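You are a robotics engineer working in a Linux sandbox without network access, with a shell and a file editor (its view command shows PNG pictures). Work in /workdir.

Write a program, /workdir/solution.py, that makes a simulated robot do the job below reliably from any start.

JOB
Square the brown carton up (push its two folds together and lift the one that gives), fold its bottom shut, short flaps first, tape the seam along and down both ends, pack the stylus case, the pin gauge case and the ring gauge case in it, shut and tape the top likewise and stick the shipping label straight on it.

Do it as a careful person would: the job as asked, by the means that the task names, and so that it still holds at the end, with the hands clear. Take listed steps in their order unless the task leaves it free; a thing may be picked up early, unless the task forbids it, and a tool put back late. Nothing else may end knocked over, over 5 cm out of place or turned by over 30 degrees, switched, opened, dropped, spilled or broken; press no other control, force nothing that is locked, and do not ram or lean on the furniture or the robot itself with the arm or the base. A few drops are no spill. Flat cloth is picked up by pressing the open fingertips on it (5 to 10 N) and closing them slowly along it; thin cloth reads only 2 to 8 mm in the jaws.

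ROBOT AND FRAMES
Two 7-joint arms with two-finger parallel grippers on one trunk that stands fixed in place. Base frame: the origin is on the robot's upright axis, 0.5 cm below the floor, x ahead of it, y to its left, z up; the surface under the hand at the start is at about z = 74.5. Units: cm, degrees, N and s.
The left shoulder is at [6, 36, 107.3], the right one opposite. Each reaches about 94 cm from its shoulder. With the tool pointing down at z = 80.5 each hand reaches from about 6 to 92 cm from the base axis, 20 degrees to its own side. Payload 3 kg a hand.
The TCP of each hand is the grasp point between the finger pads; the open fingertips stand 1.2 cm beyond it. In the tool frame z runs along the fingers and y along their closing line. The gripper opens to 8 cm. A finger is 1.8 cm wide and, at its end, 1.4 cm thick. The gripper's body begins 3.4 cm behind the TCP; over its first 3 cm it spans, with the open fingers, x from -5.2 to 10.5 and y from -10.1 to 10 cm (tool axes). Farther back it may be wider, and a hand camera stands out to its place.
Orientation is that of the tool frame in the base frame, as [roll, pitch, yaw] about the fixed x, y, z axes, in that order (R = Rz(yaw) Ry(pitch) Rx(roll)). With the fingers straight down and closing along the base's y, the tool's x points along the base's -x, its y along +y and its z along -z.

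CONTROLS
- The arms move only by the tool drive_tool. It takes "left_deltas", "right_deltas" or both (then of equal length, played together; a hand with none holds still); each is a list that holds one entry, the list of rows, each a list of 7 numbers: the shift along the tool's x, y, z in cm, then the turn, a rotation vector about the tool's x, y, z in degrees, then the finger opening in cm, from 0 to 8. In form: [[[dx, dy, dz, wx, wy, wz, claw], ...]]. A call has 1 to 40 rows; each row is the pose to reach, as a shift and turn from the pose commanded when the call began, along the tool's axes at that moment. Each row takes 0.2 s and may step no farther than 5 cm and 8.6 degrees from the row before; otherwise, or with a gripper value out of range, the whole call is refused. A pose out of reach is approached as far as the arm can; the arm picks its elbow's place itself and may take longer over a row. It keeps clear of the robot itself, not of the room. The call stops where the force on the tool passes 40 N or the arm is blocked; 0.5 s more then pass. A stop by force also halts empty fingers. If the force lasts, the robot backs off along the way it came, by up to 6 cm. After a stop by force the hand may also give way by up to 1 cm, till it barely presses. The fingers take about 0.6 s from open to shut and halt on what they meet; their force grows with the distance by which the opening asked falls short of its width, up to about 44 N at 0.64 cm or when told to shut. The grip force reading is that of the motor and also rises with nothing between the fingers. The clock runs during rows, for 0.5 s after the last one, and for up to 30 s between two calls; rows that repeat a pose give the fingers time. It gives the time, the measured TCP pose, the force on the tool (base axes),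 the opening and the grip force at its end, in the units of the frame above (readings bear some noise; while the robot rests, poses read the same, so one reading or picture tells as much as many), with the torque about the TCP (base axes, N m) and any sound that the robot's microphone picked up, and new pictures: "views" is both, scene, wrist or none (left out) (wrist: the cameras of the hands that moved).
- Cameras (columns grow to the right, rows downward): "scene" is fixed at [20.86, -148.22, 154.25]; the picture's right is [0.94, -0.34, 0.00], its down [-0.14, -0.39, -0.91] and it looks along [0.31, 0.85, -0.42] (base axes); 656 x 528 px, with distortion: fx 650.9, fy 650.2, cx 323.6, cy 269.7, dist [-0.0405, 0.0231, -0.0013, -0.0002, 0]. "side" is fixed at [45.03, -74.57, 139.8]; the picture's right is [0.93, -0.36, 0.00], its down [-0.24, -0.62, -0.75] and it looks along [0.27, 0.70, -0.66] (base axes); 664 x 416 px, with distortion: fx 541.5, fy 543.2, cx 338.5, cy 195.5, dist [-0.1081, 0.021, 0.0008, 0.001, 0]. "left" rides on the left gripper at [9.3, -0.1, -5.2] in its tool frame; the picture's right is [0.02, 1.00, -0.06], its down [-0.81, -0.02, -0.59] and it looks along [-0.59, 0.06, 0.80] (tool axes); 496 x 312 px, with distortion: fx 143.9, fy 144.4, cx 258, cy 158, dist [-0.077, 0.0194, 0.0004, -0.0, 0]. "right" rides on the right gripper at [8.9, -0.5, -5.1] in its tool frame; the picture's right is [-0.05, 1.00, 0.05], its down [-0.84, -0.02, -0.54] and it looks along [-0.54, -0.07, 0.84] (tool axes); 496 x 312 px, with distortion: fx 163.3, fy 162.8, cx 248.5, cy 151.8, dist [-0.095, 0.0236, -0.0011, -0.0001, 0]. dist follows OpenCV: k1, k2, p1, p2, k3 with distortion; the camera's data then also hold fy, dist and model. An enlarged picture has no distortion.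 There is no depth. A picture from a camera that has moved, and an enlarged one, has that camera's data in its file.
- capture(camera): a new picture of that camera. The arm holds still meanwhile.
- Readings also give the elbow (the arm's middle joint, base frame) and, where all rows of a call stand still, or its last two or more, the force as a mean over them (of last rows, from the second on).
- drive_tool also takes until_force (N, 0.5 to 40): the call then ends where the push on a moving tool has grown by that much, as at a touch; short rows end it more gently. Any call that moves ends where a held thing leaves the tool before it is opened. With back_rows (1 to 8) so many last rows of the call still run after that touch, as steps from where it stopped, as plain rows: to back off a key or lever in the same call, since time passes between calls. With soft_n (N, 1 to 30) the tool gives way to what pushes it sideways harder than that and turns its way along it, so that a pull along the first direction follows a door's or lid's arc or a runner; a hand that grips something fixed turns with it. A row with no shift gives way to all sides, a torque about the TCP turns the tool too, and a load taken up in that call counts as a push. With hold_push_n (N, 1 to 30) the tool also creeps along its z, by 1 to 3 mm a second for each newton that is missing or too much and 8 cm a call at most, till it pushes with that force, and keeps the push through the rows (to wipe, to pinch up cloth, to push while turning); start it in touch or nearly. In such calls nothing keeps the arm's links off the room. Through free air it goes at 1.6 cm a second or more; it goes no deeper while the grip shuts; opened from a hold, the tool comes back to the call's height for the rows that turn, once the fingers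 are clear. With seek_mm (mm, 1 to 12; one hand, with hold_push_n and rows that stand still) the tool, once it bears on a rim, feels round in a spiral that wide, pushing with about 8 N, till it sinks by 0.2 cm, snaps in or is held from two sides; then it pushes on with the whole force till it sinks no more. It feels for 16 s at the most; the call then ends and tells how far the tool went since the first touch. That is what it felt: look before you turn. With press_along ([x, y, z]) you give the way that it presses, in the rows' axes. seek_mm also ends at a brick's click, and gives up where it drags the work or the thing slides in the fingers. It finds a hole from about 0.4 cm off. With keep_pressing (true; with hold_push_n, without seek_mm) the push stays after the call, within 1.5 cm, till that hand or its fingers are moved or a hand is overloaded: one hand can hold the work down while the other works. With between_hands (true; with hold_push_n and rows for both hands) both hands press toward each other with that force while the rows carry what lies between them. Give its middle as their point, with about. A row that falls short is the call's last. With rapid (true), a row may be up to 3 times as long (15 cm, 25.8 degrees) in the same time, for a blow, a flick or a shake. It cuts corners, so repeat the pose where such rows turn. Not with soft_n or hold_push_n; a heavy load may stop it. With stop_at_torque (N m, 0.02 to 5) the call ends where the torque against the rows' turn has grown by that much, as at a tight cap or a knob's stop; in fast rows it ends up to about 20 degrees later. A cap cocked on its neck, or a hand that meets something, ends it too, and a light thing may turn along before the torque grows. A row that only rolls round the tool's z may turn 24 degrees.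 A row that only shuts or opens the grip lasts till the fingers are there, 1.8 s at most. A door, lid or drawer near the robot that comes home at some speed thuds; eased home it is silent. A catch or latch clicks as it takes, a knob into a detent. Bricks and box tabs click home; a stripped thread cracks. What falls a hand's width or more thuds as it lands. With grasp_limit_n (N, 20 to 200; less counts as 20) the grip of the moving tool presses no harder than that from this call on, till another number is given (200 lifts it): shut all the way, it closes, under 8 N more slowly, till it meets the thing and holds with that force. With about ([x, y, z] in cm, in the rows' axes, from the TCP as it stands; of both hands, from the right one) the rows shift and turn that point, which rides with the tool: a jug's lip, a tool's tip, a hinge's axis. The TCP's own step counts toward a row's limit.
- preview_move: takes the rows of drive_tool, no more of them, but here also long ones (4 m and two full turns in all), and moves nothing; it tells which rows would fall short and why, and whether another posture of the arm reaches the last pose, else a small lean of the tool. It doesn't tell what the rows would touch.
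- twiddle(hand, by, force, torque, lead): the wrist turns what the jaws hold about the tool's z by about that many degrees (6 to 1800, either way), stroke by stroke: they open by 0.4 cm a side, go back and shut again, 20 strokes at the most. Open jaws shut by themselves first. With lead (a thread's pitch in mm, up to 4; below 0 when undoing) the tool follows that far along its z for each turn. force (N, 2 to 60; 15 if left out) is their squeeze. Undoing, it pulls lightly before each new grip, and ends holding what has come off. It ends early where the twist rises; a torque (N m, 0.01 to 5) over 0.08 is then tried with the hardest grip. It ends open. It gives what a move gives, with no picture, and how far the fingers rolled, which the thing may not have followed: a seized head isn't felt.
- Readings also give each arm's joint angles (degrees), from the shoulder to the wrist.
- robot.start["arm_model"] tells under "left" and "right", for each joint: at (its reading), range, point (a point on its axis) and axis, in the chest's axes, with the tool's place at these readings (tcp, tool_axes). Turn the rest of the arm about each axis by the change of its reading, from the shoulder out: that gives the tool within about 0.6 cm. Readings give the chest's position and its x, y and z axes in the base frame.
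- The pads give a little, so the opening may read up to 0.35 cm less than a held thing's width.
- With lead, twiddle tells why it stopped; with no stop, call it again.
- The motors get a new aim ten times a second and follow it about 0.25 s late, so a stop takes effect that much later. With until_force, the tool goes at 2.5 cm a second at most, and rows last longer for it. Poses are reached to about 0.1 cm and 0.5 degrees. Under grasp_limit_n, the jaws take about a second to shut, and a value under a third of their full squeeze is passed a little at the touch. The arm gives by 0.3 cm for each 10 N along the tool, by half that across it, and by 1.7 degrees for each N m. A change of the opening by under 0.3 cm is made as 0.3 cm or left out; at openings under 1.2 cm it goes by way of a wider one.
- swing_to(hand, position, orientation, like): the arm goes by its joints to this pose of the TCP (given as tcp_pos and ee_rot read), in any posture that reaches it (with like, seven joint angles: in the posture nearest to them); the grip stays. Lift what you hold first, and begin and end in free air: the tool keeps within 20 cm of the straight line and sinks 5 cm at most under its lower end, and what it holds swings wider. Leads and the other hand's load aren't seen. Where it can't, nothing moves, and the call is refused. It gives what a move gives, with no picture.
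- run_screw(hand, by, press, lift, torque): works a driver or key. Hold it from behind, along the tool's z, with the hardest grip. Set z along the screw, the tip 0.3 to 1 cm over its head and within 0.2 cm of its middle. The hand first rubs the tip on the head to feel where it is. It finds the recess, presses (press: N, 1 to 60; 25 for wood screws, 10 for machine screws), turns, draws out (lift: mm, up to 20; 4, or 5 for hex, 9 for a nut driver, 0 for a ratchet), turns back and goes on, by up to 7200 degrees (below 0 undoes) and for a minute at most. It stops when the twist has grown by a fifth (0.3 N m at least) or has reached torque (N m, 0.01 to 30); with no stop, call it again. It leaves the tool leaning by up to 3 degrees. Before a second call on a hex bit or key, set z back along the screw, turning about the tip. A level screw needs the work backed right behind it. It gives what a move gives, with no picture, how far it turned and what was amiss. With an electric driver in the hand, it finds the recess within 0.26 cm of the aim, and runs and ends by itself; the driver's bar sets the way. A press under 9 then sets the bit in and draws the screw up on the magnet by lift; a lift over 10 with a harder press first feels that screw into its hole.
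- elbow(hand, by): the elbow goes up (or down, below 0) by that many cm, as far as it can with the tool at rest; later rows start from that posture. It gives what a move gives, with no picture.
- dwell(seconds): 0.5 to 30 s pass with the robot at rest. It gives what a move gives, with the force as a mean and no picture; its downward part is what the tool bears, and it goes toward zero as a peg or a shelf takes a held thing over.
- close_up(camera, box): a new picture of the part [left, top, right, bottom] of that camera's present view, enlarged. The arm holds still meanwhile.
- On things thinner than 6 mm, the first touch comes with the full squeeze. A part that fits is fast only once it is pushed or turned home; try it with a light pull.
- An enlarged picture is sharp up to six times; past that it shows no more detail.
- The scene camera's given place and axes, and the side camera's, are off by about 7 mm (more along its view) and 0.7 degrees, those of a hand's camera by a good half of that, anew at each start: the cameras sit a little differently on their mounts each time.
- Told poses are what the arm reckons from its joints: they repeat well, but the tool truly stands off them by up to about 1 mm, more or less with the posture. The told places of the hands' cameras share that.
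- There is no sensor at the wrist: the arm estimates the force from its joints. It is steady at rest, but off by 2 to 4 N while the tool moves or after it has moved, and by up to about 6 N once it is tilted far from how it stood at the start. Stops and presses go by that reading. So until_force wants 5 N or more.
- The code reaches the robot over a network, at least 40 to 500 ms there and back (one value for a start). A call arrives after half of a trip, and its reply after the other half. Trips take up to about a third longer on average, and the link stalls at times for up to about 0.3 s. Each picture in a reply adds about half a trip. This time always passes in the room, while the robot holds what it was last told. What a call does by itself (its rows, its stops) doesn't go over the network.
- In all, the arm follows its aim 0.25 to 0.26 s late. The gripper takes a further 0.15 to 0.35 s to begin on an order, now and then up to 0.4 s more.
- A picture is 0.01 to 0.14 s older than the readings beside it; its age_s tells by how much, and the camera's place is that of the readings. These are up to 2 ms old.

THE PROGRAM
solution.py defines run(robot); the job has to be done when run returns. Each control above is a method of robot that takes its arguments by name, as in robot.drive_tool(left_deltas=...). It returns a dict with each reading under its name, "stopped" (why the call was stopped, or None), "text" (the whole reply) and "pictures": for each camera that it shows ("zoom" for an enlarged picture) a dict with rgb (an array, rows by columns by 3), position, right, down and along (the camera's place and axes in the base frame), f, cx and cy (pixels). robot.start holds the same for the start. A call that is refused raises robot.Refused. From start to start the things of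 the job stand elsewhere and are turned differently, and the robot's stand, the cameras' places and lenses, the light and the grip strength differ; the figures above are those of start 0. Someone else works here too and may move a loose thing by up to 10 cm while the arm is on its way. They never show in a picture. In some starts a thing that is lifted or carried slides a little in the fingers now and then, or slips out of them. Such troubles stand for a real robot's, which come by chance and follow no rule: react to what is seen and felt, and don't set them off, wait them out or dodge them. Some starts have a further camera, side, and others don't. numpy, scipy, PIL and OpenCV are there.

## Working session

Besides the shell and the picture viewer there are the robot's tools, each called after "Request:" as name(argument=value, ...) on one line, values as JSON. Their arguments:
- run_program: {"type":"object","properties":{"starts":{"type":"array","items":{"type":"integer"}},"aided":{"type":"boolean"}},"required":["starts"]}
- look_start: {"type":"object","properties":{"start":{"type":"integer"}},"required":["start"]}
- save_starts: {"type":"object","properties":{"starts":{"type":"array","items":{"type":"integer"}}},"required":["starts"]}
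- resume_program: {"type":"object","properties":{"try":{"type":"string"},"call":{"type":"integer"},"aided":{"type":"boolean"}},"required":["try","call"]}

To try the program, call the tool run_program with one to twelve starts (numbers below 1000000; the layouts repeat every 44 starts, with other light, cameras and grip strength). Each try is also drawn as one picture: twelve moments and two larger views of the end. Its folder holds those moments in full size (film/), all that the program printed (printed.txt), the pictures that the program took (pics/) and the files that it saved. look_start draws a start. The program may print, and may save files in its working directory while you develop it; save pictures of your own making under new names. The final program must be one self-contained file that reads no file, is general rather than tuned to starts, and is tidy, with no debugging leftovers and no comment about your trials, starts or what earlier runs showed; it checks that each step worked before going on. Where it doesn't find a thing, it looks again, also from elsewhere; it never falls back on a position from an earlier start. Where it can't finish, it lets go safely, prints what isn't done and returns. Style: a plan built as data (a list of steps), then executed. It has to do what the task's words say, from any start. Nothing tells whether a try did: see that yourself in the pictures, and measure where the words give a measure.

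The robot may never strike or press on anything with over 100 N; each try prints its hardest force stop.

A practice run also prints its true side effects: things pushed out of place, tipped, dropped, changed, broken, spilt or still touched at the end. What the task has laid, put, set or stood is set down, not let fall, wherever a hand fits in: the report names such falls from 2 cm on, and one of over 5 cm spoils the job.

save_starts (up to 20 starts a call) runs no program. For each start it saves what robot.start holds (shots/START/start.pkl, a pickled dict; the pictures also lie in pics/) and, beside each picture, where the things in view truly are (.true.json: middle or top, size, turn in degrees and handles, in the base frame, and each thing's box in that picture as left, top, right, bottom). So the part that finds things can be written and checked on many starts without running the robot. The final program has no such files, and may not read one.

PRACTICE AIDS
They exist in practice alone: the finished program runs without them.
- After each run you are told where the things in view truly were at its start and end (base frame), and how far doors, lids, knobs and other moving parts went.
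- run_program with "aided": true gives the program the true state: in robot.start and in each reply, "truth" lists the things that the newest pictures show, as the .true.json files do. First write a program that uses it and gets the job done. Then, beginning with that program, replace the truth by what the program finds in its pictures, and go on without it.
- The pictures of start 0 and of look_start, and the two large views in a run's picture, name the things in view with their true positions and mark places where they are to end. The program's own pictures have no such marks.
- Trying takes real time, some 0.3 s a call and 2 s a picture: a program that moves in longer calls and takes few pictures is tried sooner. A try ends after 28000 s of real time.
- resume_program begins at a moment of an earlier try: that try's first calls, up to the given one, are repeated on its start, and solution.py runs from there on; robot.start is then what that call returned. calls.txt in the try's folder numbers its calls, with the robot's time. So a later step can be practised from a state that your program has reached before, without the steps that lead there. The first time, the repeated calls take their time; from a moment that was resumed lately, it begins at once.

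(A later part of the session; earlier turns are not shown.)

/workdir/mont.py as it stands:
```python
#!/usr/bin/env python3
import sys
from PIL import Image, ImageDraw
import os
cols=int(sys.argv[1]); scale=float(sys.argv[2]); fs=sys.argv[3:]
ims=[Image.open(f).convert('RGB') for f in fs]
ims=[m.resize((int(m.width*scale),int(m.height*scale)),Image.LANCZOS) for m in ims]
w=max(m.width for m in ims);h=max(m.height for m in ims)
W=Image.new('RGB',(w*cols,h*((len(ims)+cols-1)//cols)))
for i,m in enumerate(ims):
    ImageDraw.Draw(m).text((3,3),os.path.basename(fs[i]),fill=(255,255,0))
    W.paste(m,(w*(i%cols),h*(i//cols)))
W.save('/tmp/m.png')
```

View /tmp/m.png

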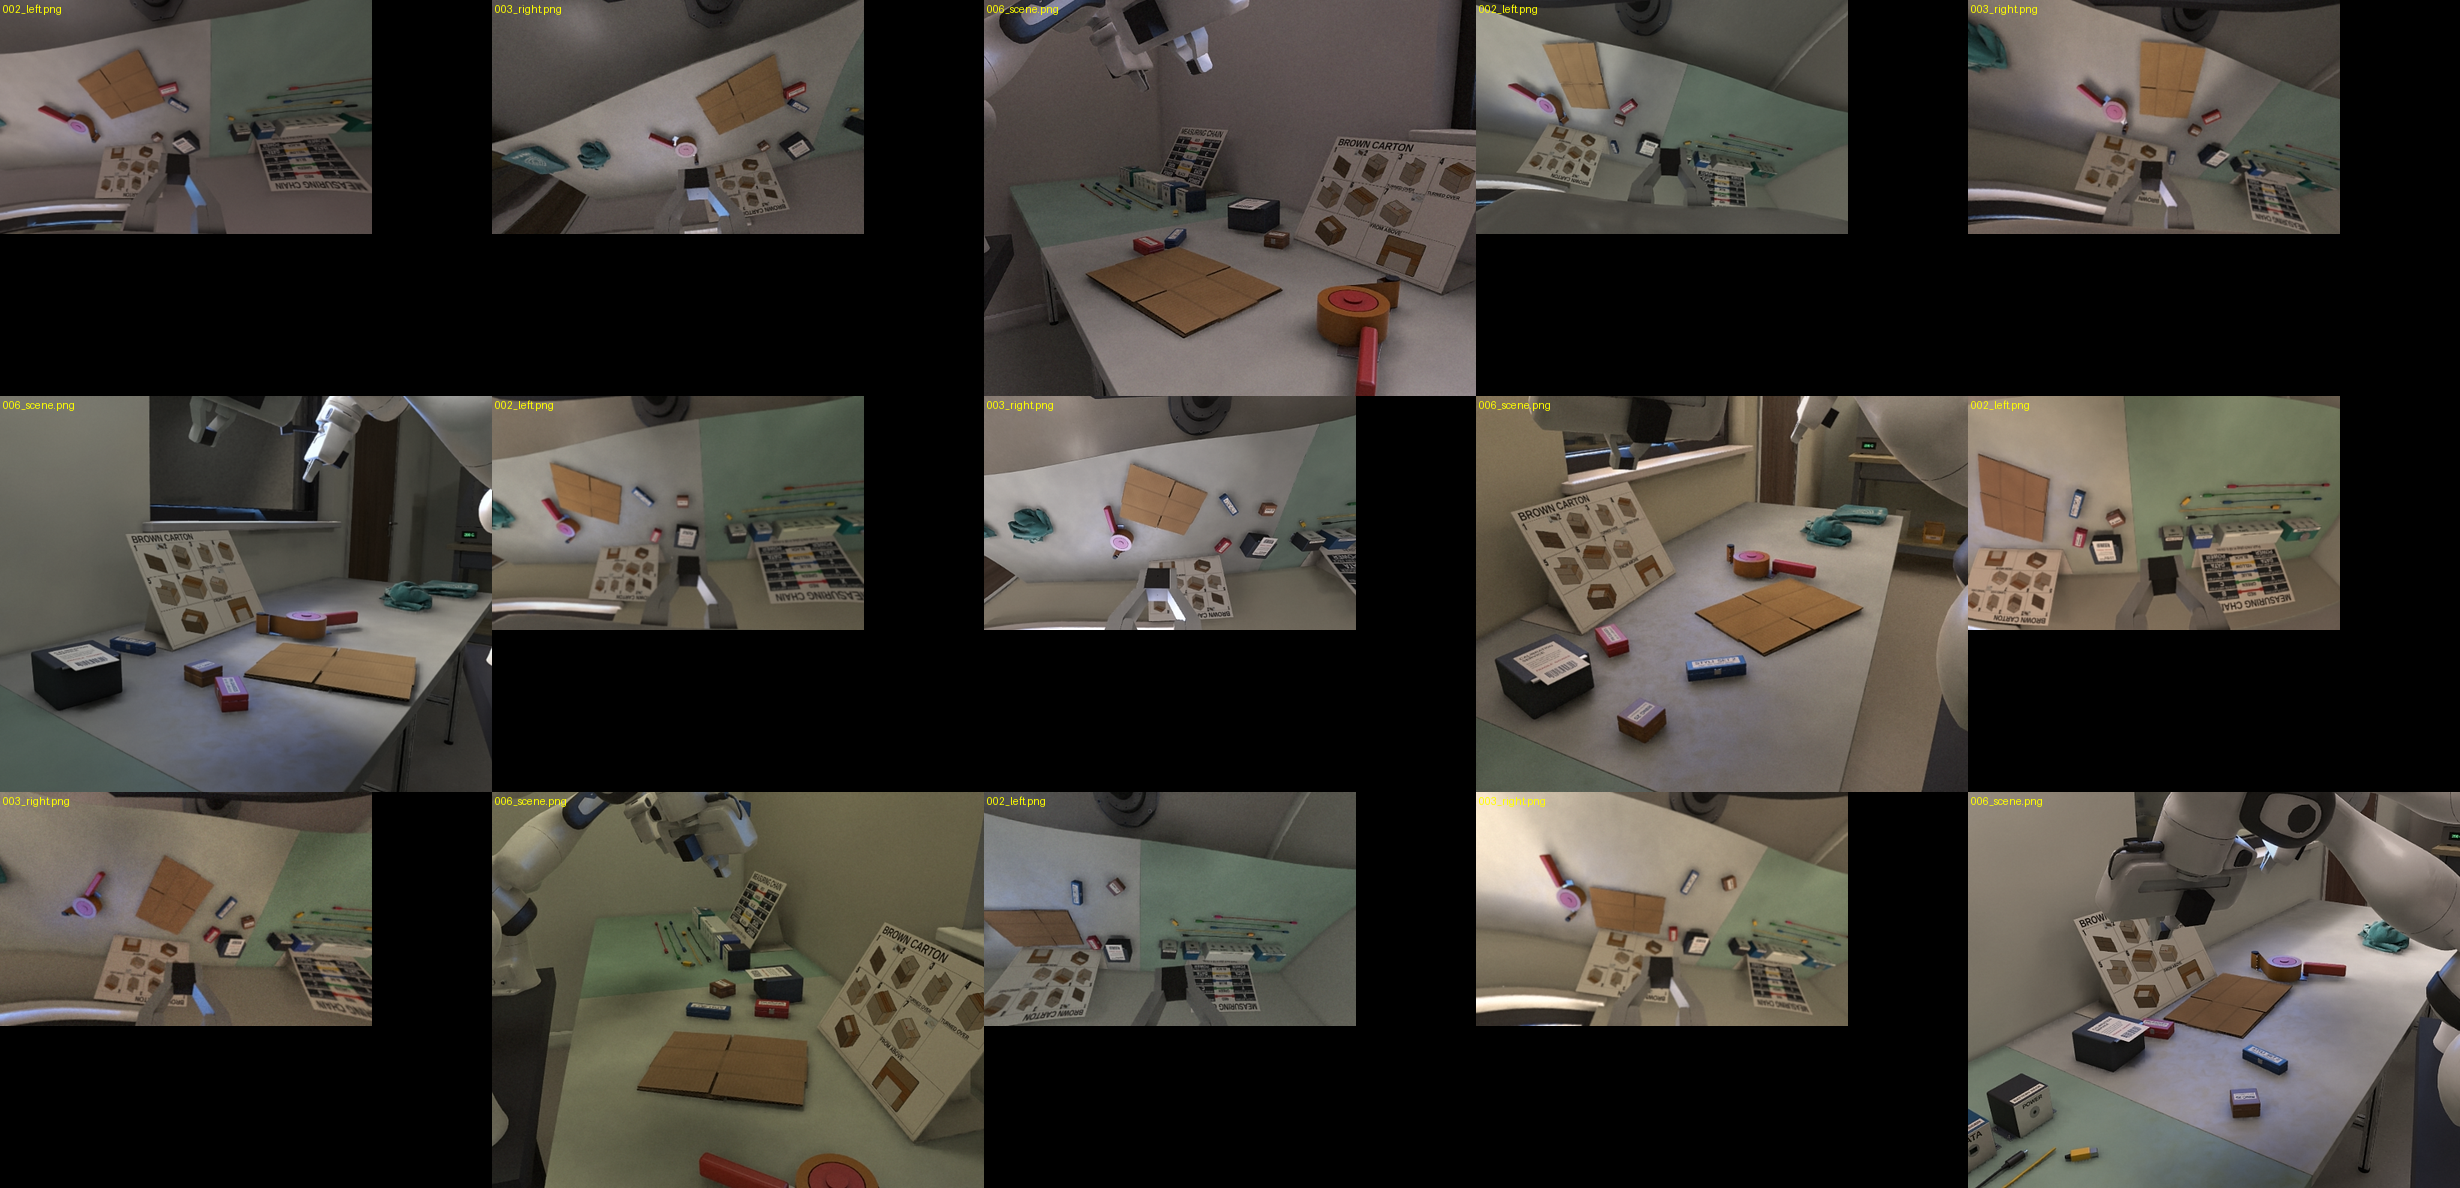

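```bash
cd /workdir && ls && cat dev/lib0.py
```

```text
__pycache__
dev
ex.sh
last.sh
mont.py
pics
runs
see.sh
shots
solution.py
start0
import numpy as np, cv2, pickle, time
from scipy.spatial.transform import Rotation as Rot
np.set_printoptions(precision=2, suppress=True, linewidth=200)
Z = np.array([0., 0., 1.])
def unit(v):
    v = np.asarray(v, float); return v / np.linalg.norm(v)
def rot(axis, deg): return Rot.from_rotvec(unit(axis) * np.radians(deg)).as_matrix()
def hd(deg): return np.array([np.cos(np.radians(deg)), np.sin(np.radians(deg)), 0.])
def pose(p, R):
    T = np.eye(4); T[:3, :3] = R; T[:3, 3] = p; return T
def axes(z, x):
    z = unit(z); x = np.asarray(x, float); x = unit(x - z * (x @ z))
    return np.column_stack([x, np.cross(z, x), z])
def down(yaw): return axes(-Z, -hd(yaw))
def shifted(T, d): return pose(T[:3, 3] + np.asarray(d, float), T[:3, :3])
def turned(T, c, axis, deg):
    R = rot(axis, deg); return pose(c + R @ (T[:3, 3] - c), R @ T[:3, :3])
def gap(A, B):
    return np.linalg.norm(A[:3, 3] - B[:3, 3]), np.degrees(Rot.from_matrix(A[:3, :3].T @ B[:3, :3]).magnitude())
def blend(A, B, s):
    w = Rot.from_matrix(A[:3, :3].T @ B[:3, :3]).as_rotvec()
    return pose(A[:3, 3] + s * (B[:3, 3] - A[:3, 3]), A[:3, :3] @ Rot.from_rotvec(s * w).as_matrix())

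QUIET = [0]
def log(*a):
    if QUIET[0] and str(a[0]).startswith('#'): return
    with open('log.txt', 'a') as f: print(*a, file=f)
class Rig:
    def __init__(s, robot):
        s.robot = robot; s.r = robot.start; s.n = 0
        s.aim = {h: s.at(h) for h in ('left', 'right')}
        s.claw = {h: (0. if s.r[h + '_gripper_force'] > 10 else min(8., max(0, s.r[h + '_finger_gap']))) for h in s.aim}
        s.truth = {}; s.note(robot.start)
    def note(s, r):
        s.fresh = {t['name']: t for t in r.get('truth') or []}
        s.truth.update(s.fresh)
    def at(s, h):
        return pose(s.r[h + '_tcp_pos'], Rot.from_euler('xyz', s.r[h + '_ee_rot'], degrees=True).as_matrix())
    def force(s, h): return np.array(s.r[h + '_contact_force'])
    def call(s, name, **kw):
        r = getattr(s.robot, name)(**kw); s.n += 1
        if 'left_tcp_pos' in r: s.r = r
        if r.get('truth'): s.note(r)
        return r
    def extra(s, r):
        skip = ('stops so far', 't:', 'left_', 'right_', 'chest')
        return ' | '.join(l for l in r['text'].split('\n') if l and not l.startswith(skip) and 'joints allow' not in l)
    def play(s, paths, **kw):
        """paths: hand -> list of (pose, claw)"""
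        n = max(len(p) for p in paths.values()); i = 0
        paths = {h: list(p) + [p[-1]] * (n - len(p)) for h, p in paths.items()}
        while i < n:
            j = min(n, i + 40)
            for h, p in paths.items():
                for k in range(i, j):
                    if gap(s.aim[h], p[k][0])[1] > 165: j = k; break
            args = {}
            for h, p in paths.items():
                inv = np.linalg.inv(s.aim[h]); rows = []
                for T, c in p[i:j]:
                    D = inv @ T
                    rows.append([float(v) for v in (*D[:3, 3], *Rot.from_matrix(D[:3, :3]).as_rotvec(degrees=True), c)])
                args[h + '_deltas'] = [rows]
            r = s.call('drive_tool', **args, **kw)
            msg = f"#{s.n} t={r['t']}"
            for h, p in paths.items():
                s.aim[h], s.claw[h] = p[j - 1]
                e = gap(s.aim[h], s.at(h))
                msg += f" {h[0]}:{s.at(h)[:3,3]} e={e[0]:.2f},{e[1]:.1f} F={s.force(h)} g={r[h+'_finger_gap']}"
                if r['stopped'] or e[0] > 1.5 or e[1] > 6 or kw.get('hold_push_n') or kw.get('soft_n'): s.aim[h] = s.at(h)
            log(msg, s.extra(r).replace("the force on the tool changed by as much as was asked; the commanded pose now lies on the row's line, as far along as the tool got", "TOUCH")[:160])
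            if 'out of reach' in r['text'] or r['stopped'] and 'as was asked' not in r['stopped']:
                s.snap('scene'); raise RuntimeError(r['stopped'])
            if r['stopped']: return r
            i = j
        return r
    def line(s, h, Ts, claw=None, v=4., w=8.):
        out = []; A = s.aim[h]; c = s.claw[h] if claw is None else claw
        for B in (Ts if isinstance(Ts, list) else [Ts]):
            d, a = gap(A, B); n = max(1, int(np.ceil(max(d / v, a / w))))
            out += [(blend(A, B, (k + 1) / n), c) for k in range(n)]; A = B
        return out
    def go(s, h, Ts, claw=None, v=4., w=8., **kw):
        return s.play({h: s.line(h, Ts, claw, v, w)}, **kw)
    def both(s, L, R, claw=None, v=4., w=8., **kw):
        return s.play({'left': s.line('left', L, claw, v, w), 'right': s.line('right', R, claw, v, w)}, **kw)
    def grip(s, h, c, **kw):
        return s.play({h: [(s.aim[h], c)] * 3}, **kw)
    def swing(s, h, T, like=None):
        kw = {} if like is None else {'like': [float(x) for x in like]}
        r = s.call('swing_to', hand=h, position=[float(x) for x in T[:3, 3]], orientation=[float(x) for x in Rot.from_matrix(T[:3, :3]).as_euler('xyz', degrees=True)], **kw)
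        s.aim[h] = s.at(h); log(f'#{s.n} swing', h, gap(T, s.aim[h]), s.q(h), s.extra(r)); return r
    def q(s, h): return np.array(s.r[h + '_joint angles'])
    def snap(s, cam):
        r = s.call('capture', camera=cam); return r['pictures'][cam]
    def zoom(s, cam, box):
        return s.call('close_up', camera=cam, box=[int(b) for b in box])['pictures']['zoom']
    def zoom_at(s, cam, pic, p, radius):
        c = project(pic, p); d = (np.asarray(p) - pic['position']) @ pic['along']; r = pic['f'] * radius / d
        H, W = pic['rgb'].shape[:2]; ry = min(r, H / 2); rx = ry * W / H
        cx = np.clip(c[0], rx, W - rx); cy = np.clip(c[1], ry, H - ry)
        return s.zoom(cam, [cx - rx, cy - ry, cx + rx, cy + ry])
    def angles(s):
        log('   ', ' '.join(f"{''.join(w[0] for w in n[13:].split()[:2])}={t['now']:.1f}" for n, t in sorted(s.fresh.items()) if 'now' in t and abs(t['now']) > 1.6 and n[13:] not in ('back wall', 'left wall')),
              [s.fresh['brown carton'][k] for k in ('centre', 'yaw', 'tilt')] if 'brown carton' in s.fresh else '')
def project(pic, P):
    d = np.asarray(P, float) - pic['position']
    z = d @ pic['along']; x = d @ pic['right'] / z; y = d @ pic['down'] / z
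    if pic.get('dist') is not None:
        k1, k2, p1, p2, k3 = pic['dist']; r2 = x * x + y * y; g = 1 + r2 * (k1 + r2 * (k2 + r2 * k3))
        x, y = x * g + 2 * p1 * x * y + p2 * (r2 + 2 * x * x), y * g + p1 * (r2 + 2 * y * y) + 2 * p2 * x * y
    return np.stack([pic['f'] * x + pic['cx'], pic.get('fy', pic['f']) * y + pic['cy']], -1)
def campose(target, d, dist, x):
    d = unit(d); R = axes(d, x) @ rot([0, 1, 0], 34)
    return pose(np.asarray(target) - d * dist - R @ np.array([9, 0, -5.1]), R)
X=np.array([1.,0,0]);Y=np.array([0,1.,0])
def sd(a): return np.sin(np.radians(a))
def cd(a): return np.cos(np.radians(a))
TIPX = np.array([[.6, 0, 1.2], [-.6, 0, 1.2], [.9, 0, .9], [-.9, 0, .9]])
def reach(R, n): return (TIPX @ R.T @ n).max()
```

```bash
cd /workdir && ls dev && cat ex.sh see.sh last.sh && cat dev/u.py dev/kin.py && nproc && free -g
```

```text
e1.py
e2.py
e3.py
e4.py
g1.py
kin.py
l1.py
l2.py
lib0.py
s1.py
s2.py
s3.py
s4.py
s5.py
t1.py
t2.py
t3.py
t4.py
t5.py
u.py
v1.py
#!/bin/bash
# usage: ex.sh name  (reads experiment from stdin)
cat > /workdir/dev/$1.py; cat /workdir/dev/lib0.py /workdir/dev/$1.py > /workdir/solution.py; python3 -m py_compile /workdir/solution.py; date
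#!/bin/bash
# see.sh cols scale [glob]
D=$(/workdir/last.sh); echo $D; cat $D/log.txt; F=$(ls $D/pics/${3:-*}.png 2>/dev/null | grep -v '/000_')
python3 -c "from PIL import Image; Image.new('RGB',(8,8)).save('/tmp/m.png')"
[ -n "$F" ] && /workdir/mont.py $1 $2 $F; tail -1 $D/calls.txt
#!/bin/bash
ls -d /workdir/runs/* | sort -V | tail -${1:-1}
import json, numpy as np, cv2, glob, pickle
from PIL import Image
from lib0 import *
def load(f):
    p=json.load(open(f.replace('.png','.json')))
    for k in ('position','right','down','along','dist'):
        if k in p: p[k]=np.array(p[k],float)
    p['rgb']=np.array(Image.open(f).convert('RGB')); return p
def rays(pic,uv):
    uv=np.asarray(uv,float).reshape(-1,1,2)
    K=np.array([[pic['f'],0,pic['cx']],[0,pic.get('fy',pic['f']),pic['cy']],[0,0,1]])
    xy=cv2.undistortPoints(uv,K,pic.get('dist')).reshape(-1,2)
    return xy[:,:1]*pic['right']+xy[:,1:]*pic['down']+pic['along']
def onz(pic,uv,z):
    d=rays(pic,uv); return pic['position']+d*((z-pic['position'][2])/d[:,2])[:,None]
def tri(obs):
    A=np.zeros((3,3));b=np.zeros(3)
    for pic,uv in obs:
        d=unit(rays(pic,uv)[0]);M=np.eye(3)-np.outer(d,d);A+=M;b+=M@pic['position']
    return np.linalg.solve(A,b)
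def ortho(pic,o,u,v,w,h,res,grid=True):
    a,b=np.meshgrid(np.arange(w[0],w[1],1/res),np.arange(h[1],h[0],-1/res))
    uv=project(pic,o+a[...,None]*u+b[...,None]*v).astype(np.float32)
    im=cv2.remap(pic['rgb'],uv[...,0],uv[...,1],cv2.INTER_CUBIC)
    if grid:
      for x in range(int(w[0]),int(w[1])+1):
        for y in range(int(h[0]),int(h[1])+1):
            cv2.circle(im,(int((x-w[0])*res),int((h[1]-y)*res)),2 if x%5==0 and y%5==0 else 1,(255,255,0),-1)
        cv2.putText(im,str(x),(int((x-w[0])*res)-6,12),0,.35,(0,255,0))
      for y in range(int(h[0]),int(h[1])+1): cv2.putText(im,str(y),(0,int((h[1]-y)*res)+3),0,.35,(0,255,0))
    return im
def truth(i):
    T={}
    for f in glob.glob(f'/workdir/shots/{i}/pics/*.true.json'):
        for k,v in json.load(open(f)).items():
            if isinstance(v,list):
                for x in v: T[x['name']]=x
    return T
import numpy as np
from scipy.spatial.transform import Rotation as Rot
LO=np.array([-164,-99,-164,6,-164,-33,-209.]); HI=np.array([164,99,164,174,164,179,119.])
SH={'left':np.array([6,36,107.3]),'right':np.array([6,-36,107.3])}
SG={'right':np.ones(7),'left':np.array([-1,1,-1,1,-1,1,-1.])}
HOME=np.array([0,0,0,120,0,60,0.])
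OFF=np.array([[0,0,0],[0,0,0],[0,0,31.6],[8.25,0,0],[-8.25,0,38.4],[0,0,0],[-8.8,0,0]],float)
def chain(h,q):
    p=SH[h].copy();R=np.eye(3);P=[];A=[];Rs=[]
    sg=SG[h]
    for i,a in enumerate(np.radians(q)*sg):
        p=p+R@OFF[i];c,s=np.cos(a),np.sin(a)
        R=R@(np.array([[c,0,s],[0,1,0],[-s,0,c]]) if i%2 else np.array([[c,-s,0],[s,c,0],[0,0,1]]))
        P.append(p);A.append(sg[i]*R[:,1 if i%2 else 2]);Rs.append(R)
    T=np.eye(4);T[:3,:3]=R;T[:3,3]=p+20.7*R[:,2]
    return T,np.array(P),np.array(A),Rs
def ik(h,T,q,it=30,pull=0.,home=HOME):
    q=np.array(q,float)
    for k in range(it):
        F,P,A,_=chain(h,q)
        e=np.r_[(T[:3,3]-F[:3,3])/30,Rot.from_matrix(T[:3,:3]@F[:3,:3].T).as_rotvec()]
        J=np.vstack([np.cross(A,F[:3,3]-P).T/30,A.T])
        Ji=J.T@np.linalg.inv(J@J.T+1e-3*np.eye(6))
        d=np.degrees(Ji@e)
        if pull and k<it-6:
            gq=(home-q)*np.array([1,1,1,.3,.5,.3,.1])+2*np.maximum(0,LO+25-q)-2*np.maximum(0,q-HI+25)
            d+=pull*(np.eye(7)-Ji@J)@gq
        elif np.linalg.norm(e)<1e-3: break
        q=np.clip(q+d*min(1,20/(np.abs(d).max()+1e-9)),LO,HI)
    return q,np.linalg.norm(e)*30
def margin(q): return np.minimum(q-LO,HI-q).min()
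def follow(h,Ts,q=HOME,pull=.1,show=True):
    from lib0 import blend,gap
    A=chain(h,q)[0]
    for B in Ts:
        d,a=gap(A,B);n=max(1,int(max(d/5,a/10)));worst=0;m=999
        for k in range(n):
            q,e=ik(h,blend(A,B,(k+1)/n),q,12,pull);worst=max(worst,e);m=min(m,margin(q))
        A=B;P=chain(h,q)[1]
        if show: print(h,'q',q.round(0),'err %.1f margin %.0f'%(worst,m),'elbow',P[3].round(0),'wrist',P[5].round(0))
    return q
2
               total        used        free      shared  buff/cache   available
Mem:               3           0           3           0           0           3
Swap:              0           0           0
```

```bash
cd /workdir && for f in e3 e4 s1 s2 s3 s4 s5; do echo "=== $f"; cat dev/$f.py; done
```

```text
=== e3
def run(robot):
    g = Rig(robot)
    L = 19.7; W = 14.4
    pic = g.snap('scene')
    T = pose([58, -23.5, 77.3], down(0))
    g.go('right', shifted(T, Z)); g.go('right', shifted(T, -.4 * Z), v=.3)
    g.go('right', shifted(T, -.4 * Z + [-5, -9, 0]), v=1); g.angles()
    g.go('right', shifted(g.aim['right'], 8 * Z))
    t = g.truth['brown carton']; c = np.array(t['centre']); c[2] = 74.85; e = hd(t['yaw']); b = np.cross(e, Z)
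    A = c - e * L / 2; B = A + (L + W) * e; Hn = A + L * e + .4 * Z
    def d(a): return e * np.cos(np.radians(a)) + Z * np.sin(np.radians(a))
    def PL(x, h, lean):
        R = axes(d(lean - 90), Z); return pose(A + x * e + h * Z - R @ [.75, 0, 1.05], R)
    def PR(p, lean, gp):
        R = axes(d(-90 - lean), b); return pose(p - R @ np.array([0, gp / 2 * np.sign(R[:, 1] @ e), 1.2]), R), gp
    def see(): g.zoom_at('scene', pic, c + 4 * e + 5 * Z, 22); g.angles()
    g.claw = {'left': 4, 'right': 8}
    p0 = B + .95 * Z
    g.both(PL(-1.5, 6, 45), PR(p0 + 1.5 * e + 4 * Z, 10, 8)[0])
    g.both(PL(-1.5, 1.3, 45), PR(p0 + 1.5 * e, 10, 8)[0], v=1)
    g.both(PL(.6, 1.3, 45), PR(p0 - .2 * e, 10, 8)[0], v=.4)
    g.go('right', shifted(g.aim['right'], 2 * Z - .1 * e), v=.4)
    for k in range(8):
        g.angles()
        if g.truth['brown carton left wall']['now'] > 4: break
        g.both(shifted(g.aim['left'], .15 * e), shifted(g.aim['right'], -.15 * e), v=.2)
    else: return
    ths = np.arange(12, 66, 4)
    g.play({'left': [(PL(np.interp(t, [12, 64], [.8, .1]), 1.3, 45), 4) for t in ths], 'right': [PR(Hn + (W - .3) * d(t), np.interp(t, [12, 64], [10, 25]), np.interp(t, [12, 64], [8, 4])) for t in ths]}); see()
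    def V(t, pre):
        lean = np.interp(t, [64, 100, 145], [28, 28, 18]); a = 4 * np.sin(np.radians(lean)) / np.sin(np.radians(t))
        C = Hn + W * d(t) + .4 / np.sin(np.radians(t / 2)) * d(t / 2)
        return PR(C - (a + pre) * d(t), lean, 4)
    g.go('right', [shifted(g.aim['right'], 1.0 * e), V(70, -.5)[0]], v=.5); g.angles()
    ths = np.arange(70, 96, 5)
    g.play({'left': [(PL(np.interp(t, [70, 95], [0, -.6]), np.interp(t, [70, 95], [1.3, 3]), np.interp(t, [70, 95], [45, 68])), 4) for t in ths], 'right': [V(t, np.interp(t, [70, 95], [-.5, .2])) for t in ths]}); see()
    g.go('left', shifted(g.aim['left'], -14 * e + 6 * Z)); g.angles()
    for top in (110, 130, 145):
        g.play({'right': [V(t, .2) for t in range(95, top + 1, 5)]}); see()
        g.play({'right': [V(t, 0) for t in range(top, 94, -5)]}); g.angles()
        g.play({'right': [V(t, -.3) for t in range(95, 59, -5)]}); see()
        if top < 145: g.play({'right': [V(t, .2) for t in range(60, 96, 5)]}); g.angles()
=== e4
def run(robot):
    g = Rig(robot)
    L = 19.7; W = 14.4
    pic = g.snap('scene')
    c = np.array([54.2, -25.0, 74.85]); e = hd(-90); b = np.cross(e, Z)
    A = c - e * L / 2; B = A + (L + W) * e; Hn = A + L * e + .4 * Z
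    def d(a): return e * np.cos(np.radians(a)) + Z * np.sin(np.radians(a))
    def PL(x, h, lean):
        R = axes(d(lean - 90), Z); return pose(A + x * e + h * Z - R @ [.75, 0, 1.05], R)
    def PR(p, lean, gp):
        R = axes(d(-90 - lean), b); return pose(p - R @ np.array([0, gp / 2 * np.sign(R[:, 1] @ e), 1.2]), R), gp
    def see(): g.zoom_at('scene', pic, c + 5 * Z, 22); g.angles()
    g.aim = {'left': PL(.1, 1.3, 45), 'right': PR(Hn + (W - .3) * d(64), 25, 4)[0]}
    def V(t, pre): return PR(Hn + W * d(t) - pre * Z, np.interp(t, [64, 85], [25, 9]), 4)
    g.aim['right'] = V(135, .5)[0]; g.aim['left'] = g.at('left')
    g.play({'right': [V(t, .5) for t in (131, 131, 131, 131)]}); g.angles()
    g.play({'right': [V(t, .5) for t in range(130, 89, -5)] + [V(90, .5)] * 3}); g.angles()
    g.go('left', PL(-.4, 3, 60))
    for t in (90, 80, 70, 60, 50):
        g.go('right', V(t, -.05)[0], v=.7); g.call('dwell', seconds=.6); log(g.force('left'), g.force('right')); g.angles()
    see()
=== s1
def run(robot):
    g = Rig(robot)
    pic = g.snap('scene')
    def see(): g.zoom_at('scene', pic, [54, -25, 86], 22); g.angles()
    g.go('right', [shifted(g.aim['right'], [0,-3,8]), pose([55, -50, 105], down(0))])
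    g.go('left', [shifted(g.aim['left'], [0, 3, 12]), pose([45, 25, 115], down(0))])
    d = -Y*np.cos(np.radians(56.6))+Z*np.sin(np.radians(56.6))
    R = axes(X - d, -d)
    T = pose([42.9, -40.5, 83.35], R)
    g.go('right', [shifted(T, [-2, -3, 14]), shifted(T, -4*X)], claw=3); log(g.q('right'))
    g.go('right', T, v=1.5); see()
    g.grip('right', 0); g.angles()
    T1 = shifted(T, 4*Z)
    g.go('right', T1, v=1); see()
    T2 = pose([58, -33, 74.85+24.1-.6+3], rot(Y, 90) @ R)
    g.go('right', [shifted(blend(T1, T2, .5), 6*Z), T2], v=2, w=5); see(); log(g.q('right'))
    g.go('right', shifted(T2, -3*Z), v=.5); see()
    g.grip('right', 3); g.go('right', shifted(T2, 8*Z)); see()
    for n, t in g.fresh.items():
        if 'carton' in n: log(n, t.get('centre'), t.get('pivot'), t.get('axis'))
=== s2
def run(robot):
    g = Rig(robot)
    pic = g.snap('scene')
    def see(): g.zoom_at('scene', pic, [54, -16, 90], 15); g.angles()
    h = unit([.83, -.55, 0]); n = np.cross(Z, h); P = np.array([56.0, -31.7, 91.8])
    T = pose(P + 6.2 * Z, axes(-Z, -h))
    g.go('right', [shifted(T, 8*Z), T], v=2); g.grip('right', 0)
    O0 = np.array([58.55, -22, 91.8]); O = np.array([54, -16, 91.8])
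    T = shifted(turned(T, O0, Z, 25), O - O0)
    g.go('right', T, v=1); g.grip('right', 3); g.go('right', shifted(T, 6*Z)); g.angles()
    L = 19.7
    def F(n, a, off=0, r=2.2, lean=65):
        R = axes(n * sd(lean) - Z * cd(lean), Z); m = n * cd(a) - Z * sd(a)
        return pose(O - n * L / 2 + r * (n * sd(a) + Z * cd(a)) - m * (.2 + off + reach(R, m)), R)
    def FF(a, off=0, **kw): g.both(F(-Y, a, off), F(Y, a, off), claw=6, **kw)
    g.both(shifted(F(-Y, 0, 4), 10*Z), shifted(F(Y, 0, 4), 10*Z), claw=6)
    FF(0, 4); FF(0, 2.5); FF(0, 0, v=.4); see()
    for a in (15, 30, 45, 60, 75, 90, 100, 110, 120):
        FF(a, v=.3); g.angles()
        if a in (45, 90, 120): see()
    for a in (100, 90, 75, 60):
        FF(a, v=.3); g.angles()
    g.both(shifted(g.aim['left'], 5*Y+3*Z), shifted(g.aim['right'], -5*Y+3*Z), v=1); see()
=== s3
def run(robot):
    g = Rig(robot)
    pic = g.snap('scene')
    def see(): g.zoom_at('scene', pic, [54, -16, 90], 15); g.angles()
    O = np.array([55.25, -15.7, 92.2]); W = 14.8
    g.both(pose([50, 20, 112], g.aim['left'][:3,:3]), shifted(g.aim['right'], 12*Z))
    T = pose([47.7, -15.8, 98.4], axes(-Z, hd(93)))
    g.go('right', [shifted(T, 6*Z), T], claw=3); g.grip('right', 0)
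    T2 = turned(T, O, Z, 88)
    g.go('right', [shifted(turned(T, O, Z, a), Z) for a in (0, 30, 60, 88)] + [T2], v=1); g.grip('right', 3); g.go('right', shifted(T2, 6*Z)); g.angles()
    O[:2] = (np.array(g.truth['brown carton']['centre']) + g.truth['brown carton back wall']['centre'])[:2] / 2 if 'brown carton back wall' in g.fresh else O[:2]
    for n, t in g.fresh.items():
        if 'carton' in n and 'top' not in n: log(n, t.get('centre'), t.get('pivot'))
    def F(n, a, off=0, r=4, lean=65):
        R = axes(n * sd(lean) - Z * cd(lean), Z); m = n * cd(a) - Z * sd(a); t = n * sd(a) + Z * cd(a)
        return pose(O - n * W / 2 + (r - R @ [-.75, 0, 1.05] @ t) * t - m * (.2 + off + reach(R, m)), R)
    def FF(a, off=0, **kw): g.both(F(-Y, a, off), F(Y, a, off), claw=6, **kw)
    g.both(shifted(F(-Y, 0, 4), 8*Z), shifted(F(Y, 0, 4), 8*Z), claw=6)
    FF(0, 2.5); FF(0, 0, v=.6); see()
    for a in (15, 30, 45, 60, 75, 90, 95, 100):
        FF(a, v=.5); g.angles()
        if a in (60, 100): see()
    for a in (85, 70, 50):
        FF(a, v=.5); g.angles()
    g.both(shifted(g.aim['left'], 5*Y+5*Z), shifted(g.aim['right'], -5*Y+5*Z), v=2); see()
    g.go('right', pose([65, -55, 110], down(0)), claw=5, views='wrist'); log(g.fresh.get('red tape gun'))
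=== s4
def run(robot):
    g = Rig(robot)
    pic = g.snap('scene')
    def see(): g.zoom_at('scene', pic, [54, -16, 92], 15); g.angles()
    O = np.array([55.35, -15.8, 92.2]); W = 14.8
    def F(n, a, up=None):
        lean = np.interp(a, [10, 45, 70], [88, 72, 65]); pre = np.interp(a, [12, 30, 50, 80], [.8, .5, .35, .25]) if up is None else -up
        R = axes(n * sd(lean) - Z * cd(lean), Z); m = n * cd(a) - Z * sd(a); t = n * sd(a) + Z * cd(a)
        return pose(O - n * W / 2 + 7.4 * t - .2 * m - pre * Z - R @ [-.9, 0, np.interp(a, [60, 90], [0, 2])], R)
    H = pose(O + 3 * Y + .5 * Z, axes(-Z, Y))
    g.both(shifted(H, 12*Z) @ pose([10,0,0], np.eye(3)), shifted(F(Y, 0, 5), -5*Y), claw=8)
    g.both(shifted(H, 12*Z), F(Y, 0, 1))
    g.go('left', shifted(H, 4.7*Z))
    g.play({'left': [(shifted(H, z*Z), c) for z, c in ((3.9,8),(3.2,7.5),(2.4,7.1),(1.6,6.7),(.8,6.4),(0,6.4))]}); see()
    for a in (0, 10, 20, 30, 40, 50):
        g.go('right', F(Y, a), v=.5); g.angles(); log(g.force('left'))
    see()
    g.go('left', shifted(H, 12*Z + 2*Y), v=2); see()
    assert g.truth['brown carton front bottom flap']['now'] > 35
    g.go('left', [shifted(H, 14*Z + 12*Y), shifted(F(-Y, 0, 5), 5*Y), F(-Y, 0, 1)], claw=8)
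    for a in (60, 70, 80, 90):
        g.go('right', F(Y, a), v=.5); g.angles()
    g.go('right', [F(Y, 70, 0), F(Y, 50, 2), shifted(F(Y, 50, 6), -8*Y)], v=1); see()
    for a in (0, 10, 20, 30, 45, 60, 75, 90):
        g.go('left', F(-Y, a), v=.5); g.angles()
    see()
    g.go('left', [F(-Y, 70, 0), F(-Y, 50, 2), shifted(F(-Y, 50, 6), 8*Y)], v=1); see()
    g.go('right', pose([65, -55, 110], down(0)), claw=5, views='wrist'); log(g.fresh.get('red tape gun'))
=== s5
def run(robot):
    g = Rig(robot)
    pic = g.snap('scene')
    def see(): g.zoom_at('scene', pic, [54, -16, 94], 15); g.angles()
    O = np.array([55.35, -15.8, 92.2]); W = 14.8
    g.go('right', shifted(g.aim['right'], [0, -30, 5]))
    H = pose(O + 2.5 * Y + .5 * Z, axes(-Z, Y))
    g.go('left', [shifted(H, 12*Z) @ pose([10,0,0], np.eye(3)), shifted(H, 12*Z), shifted(H, 4.7*Z)], claw=8)
    g.play({'left': [(shifted(H, z*Z), c) for z, c in ((3.9,8),(3.2,8),(2.4,7.8),(1.6,7.6),(.8,7.4),(0,7.4))]}); g.angles()
    for z in (-1, -2, -2.5, -3, -3.5, -4):
        g.go('left', shifted(H, z * Z), claw=8, v=.5); g.angles()
        if g.force('left')[2] > 22: break
    see()
    g.go('left', shifted(H, 12*Z), v=2); see()
```

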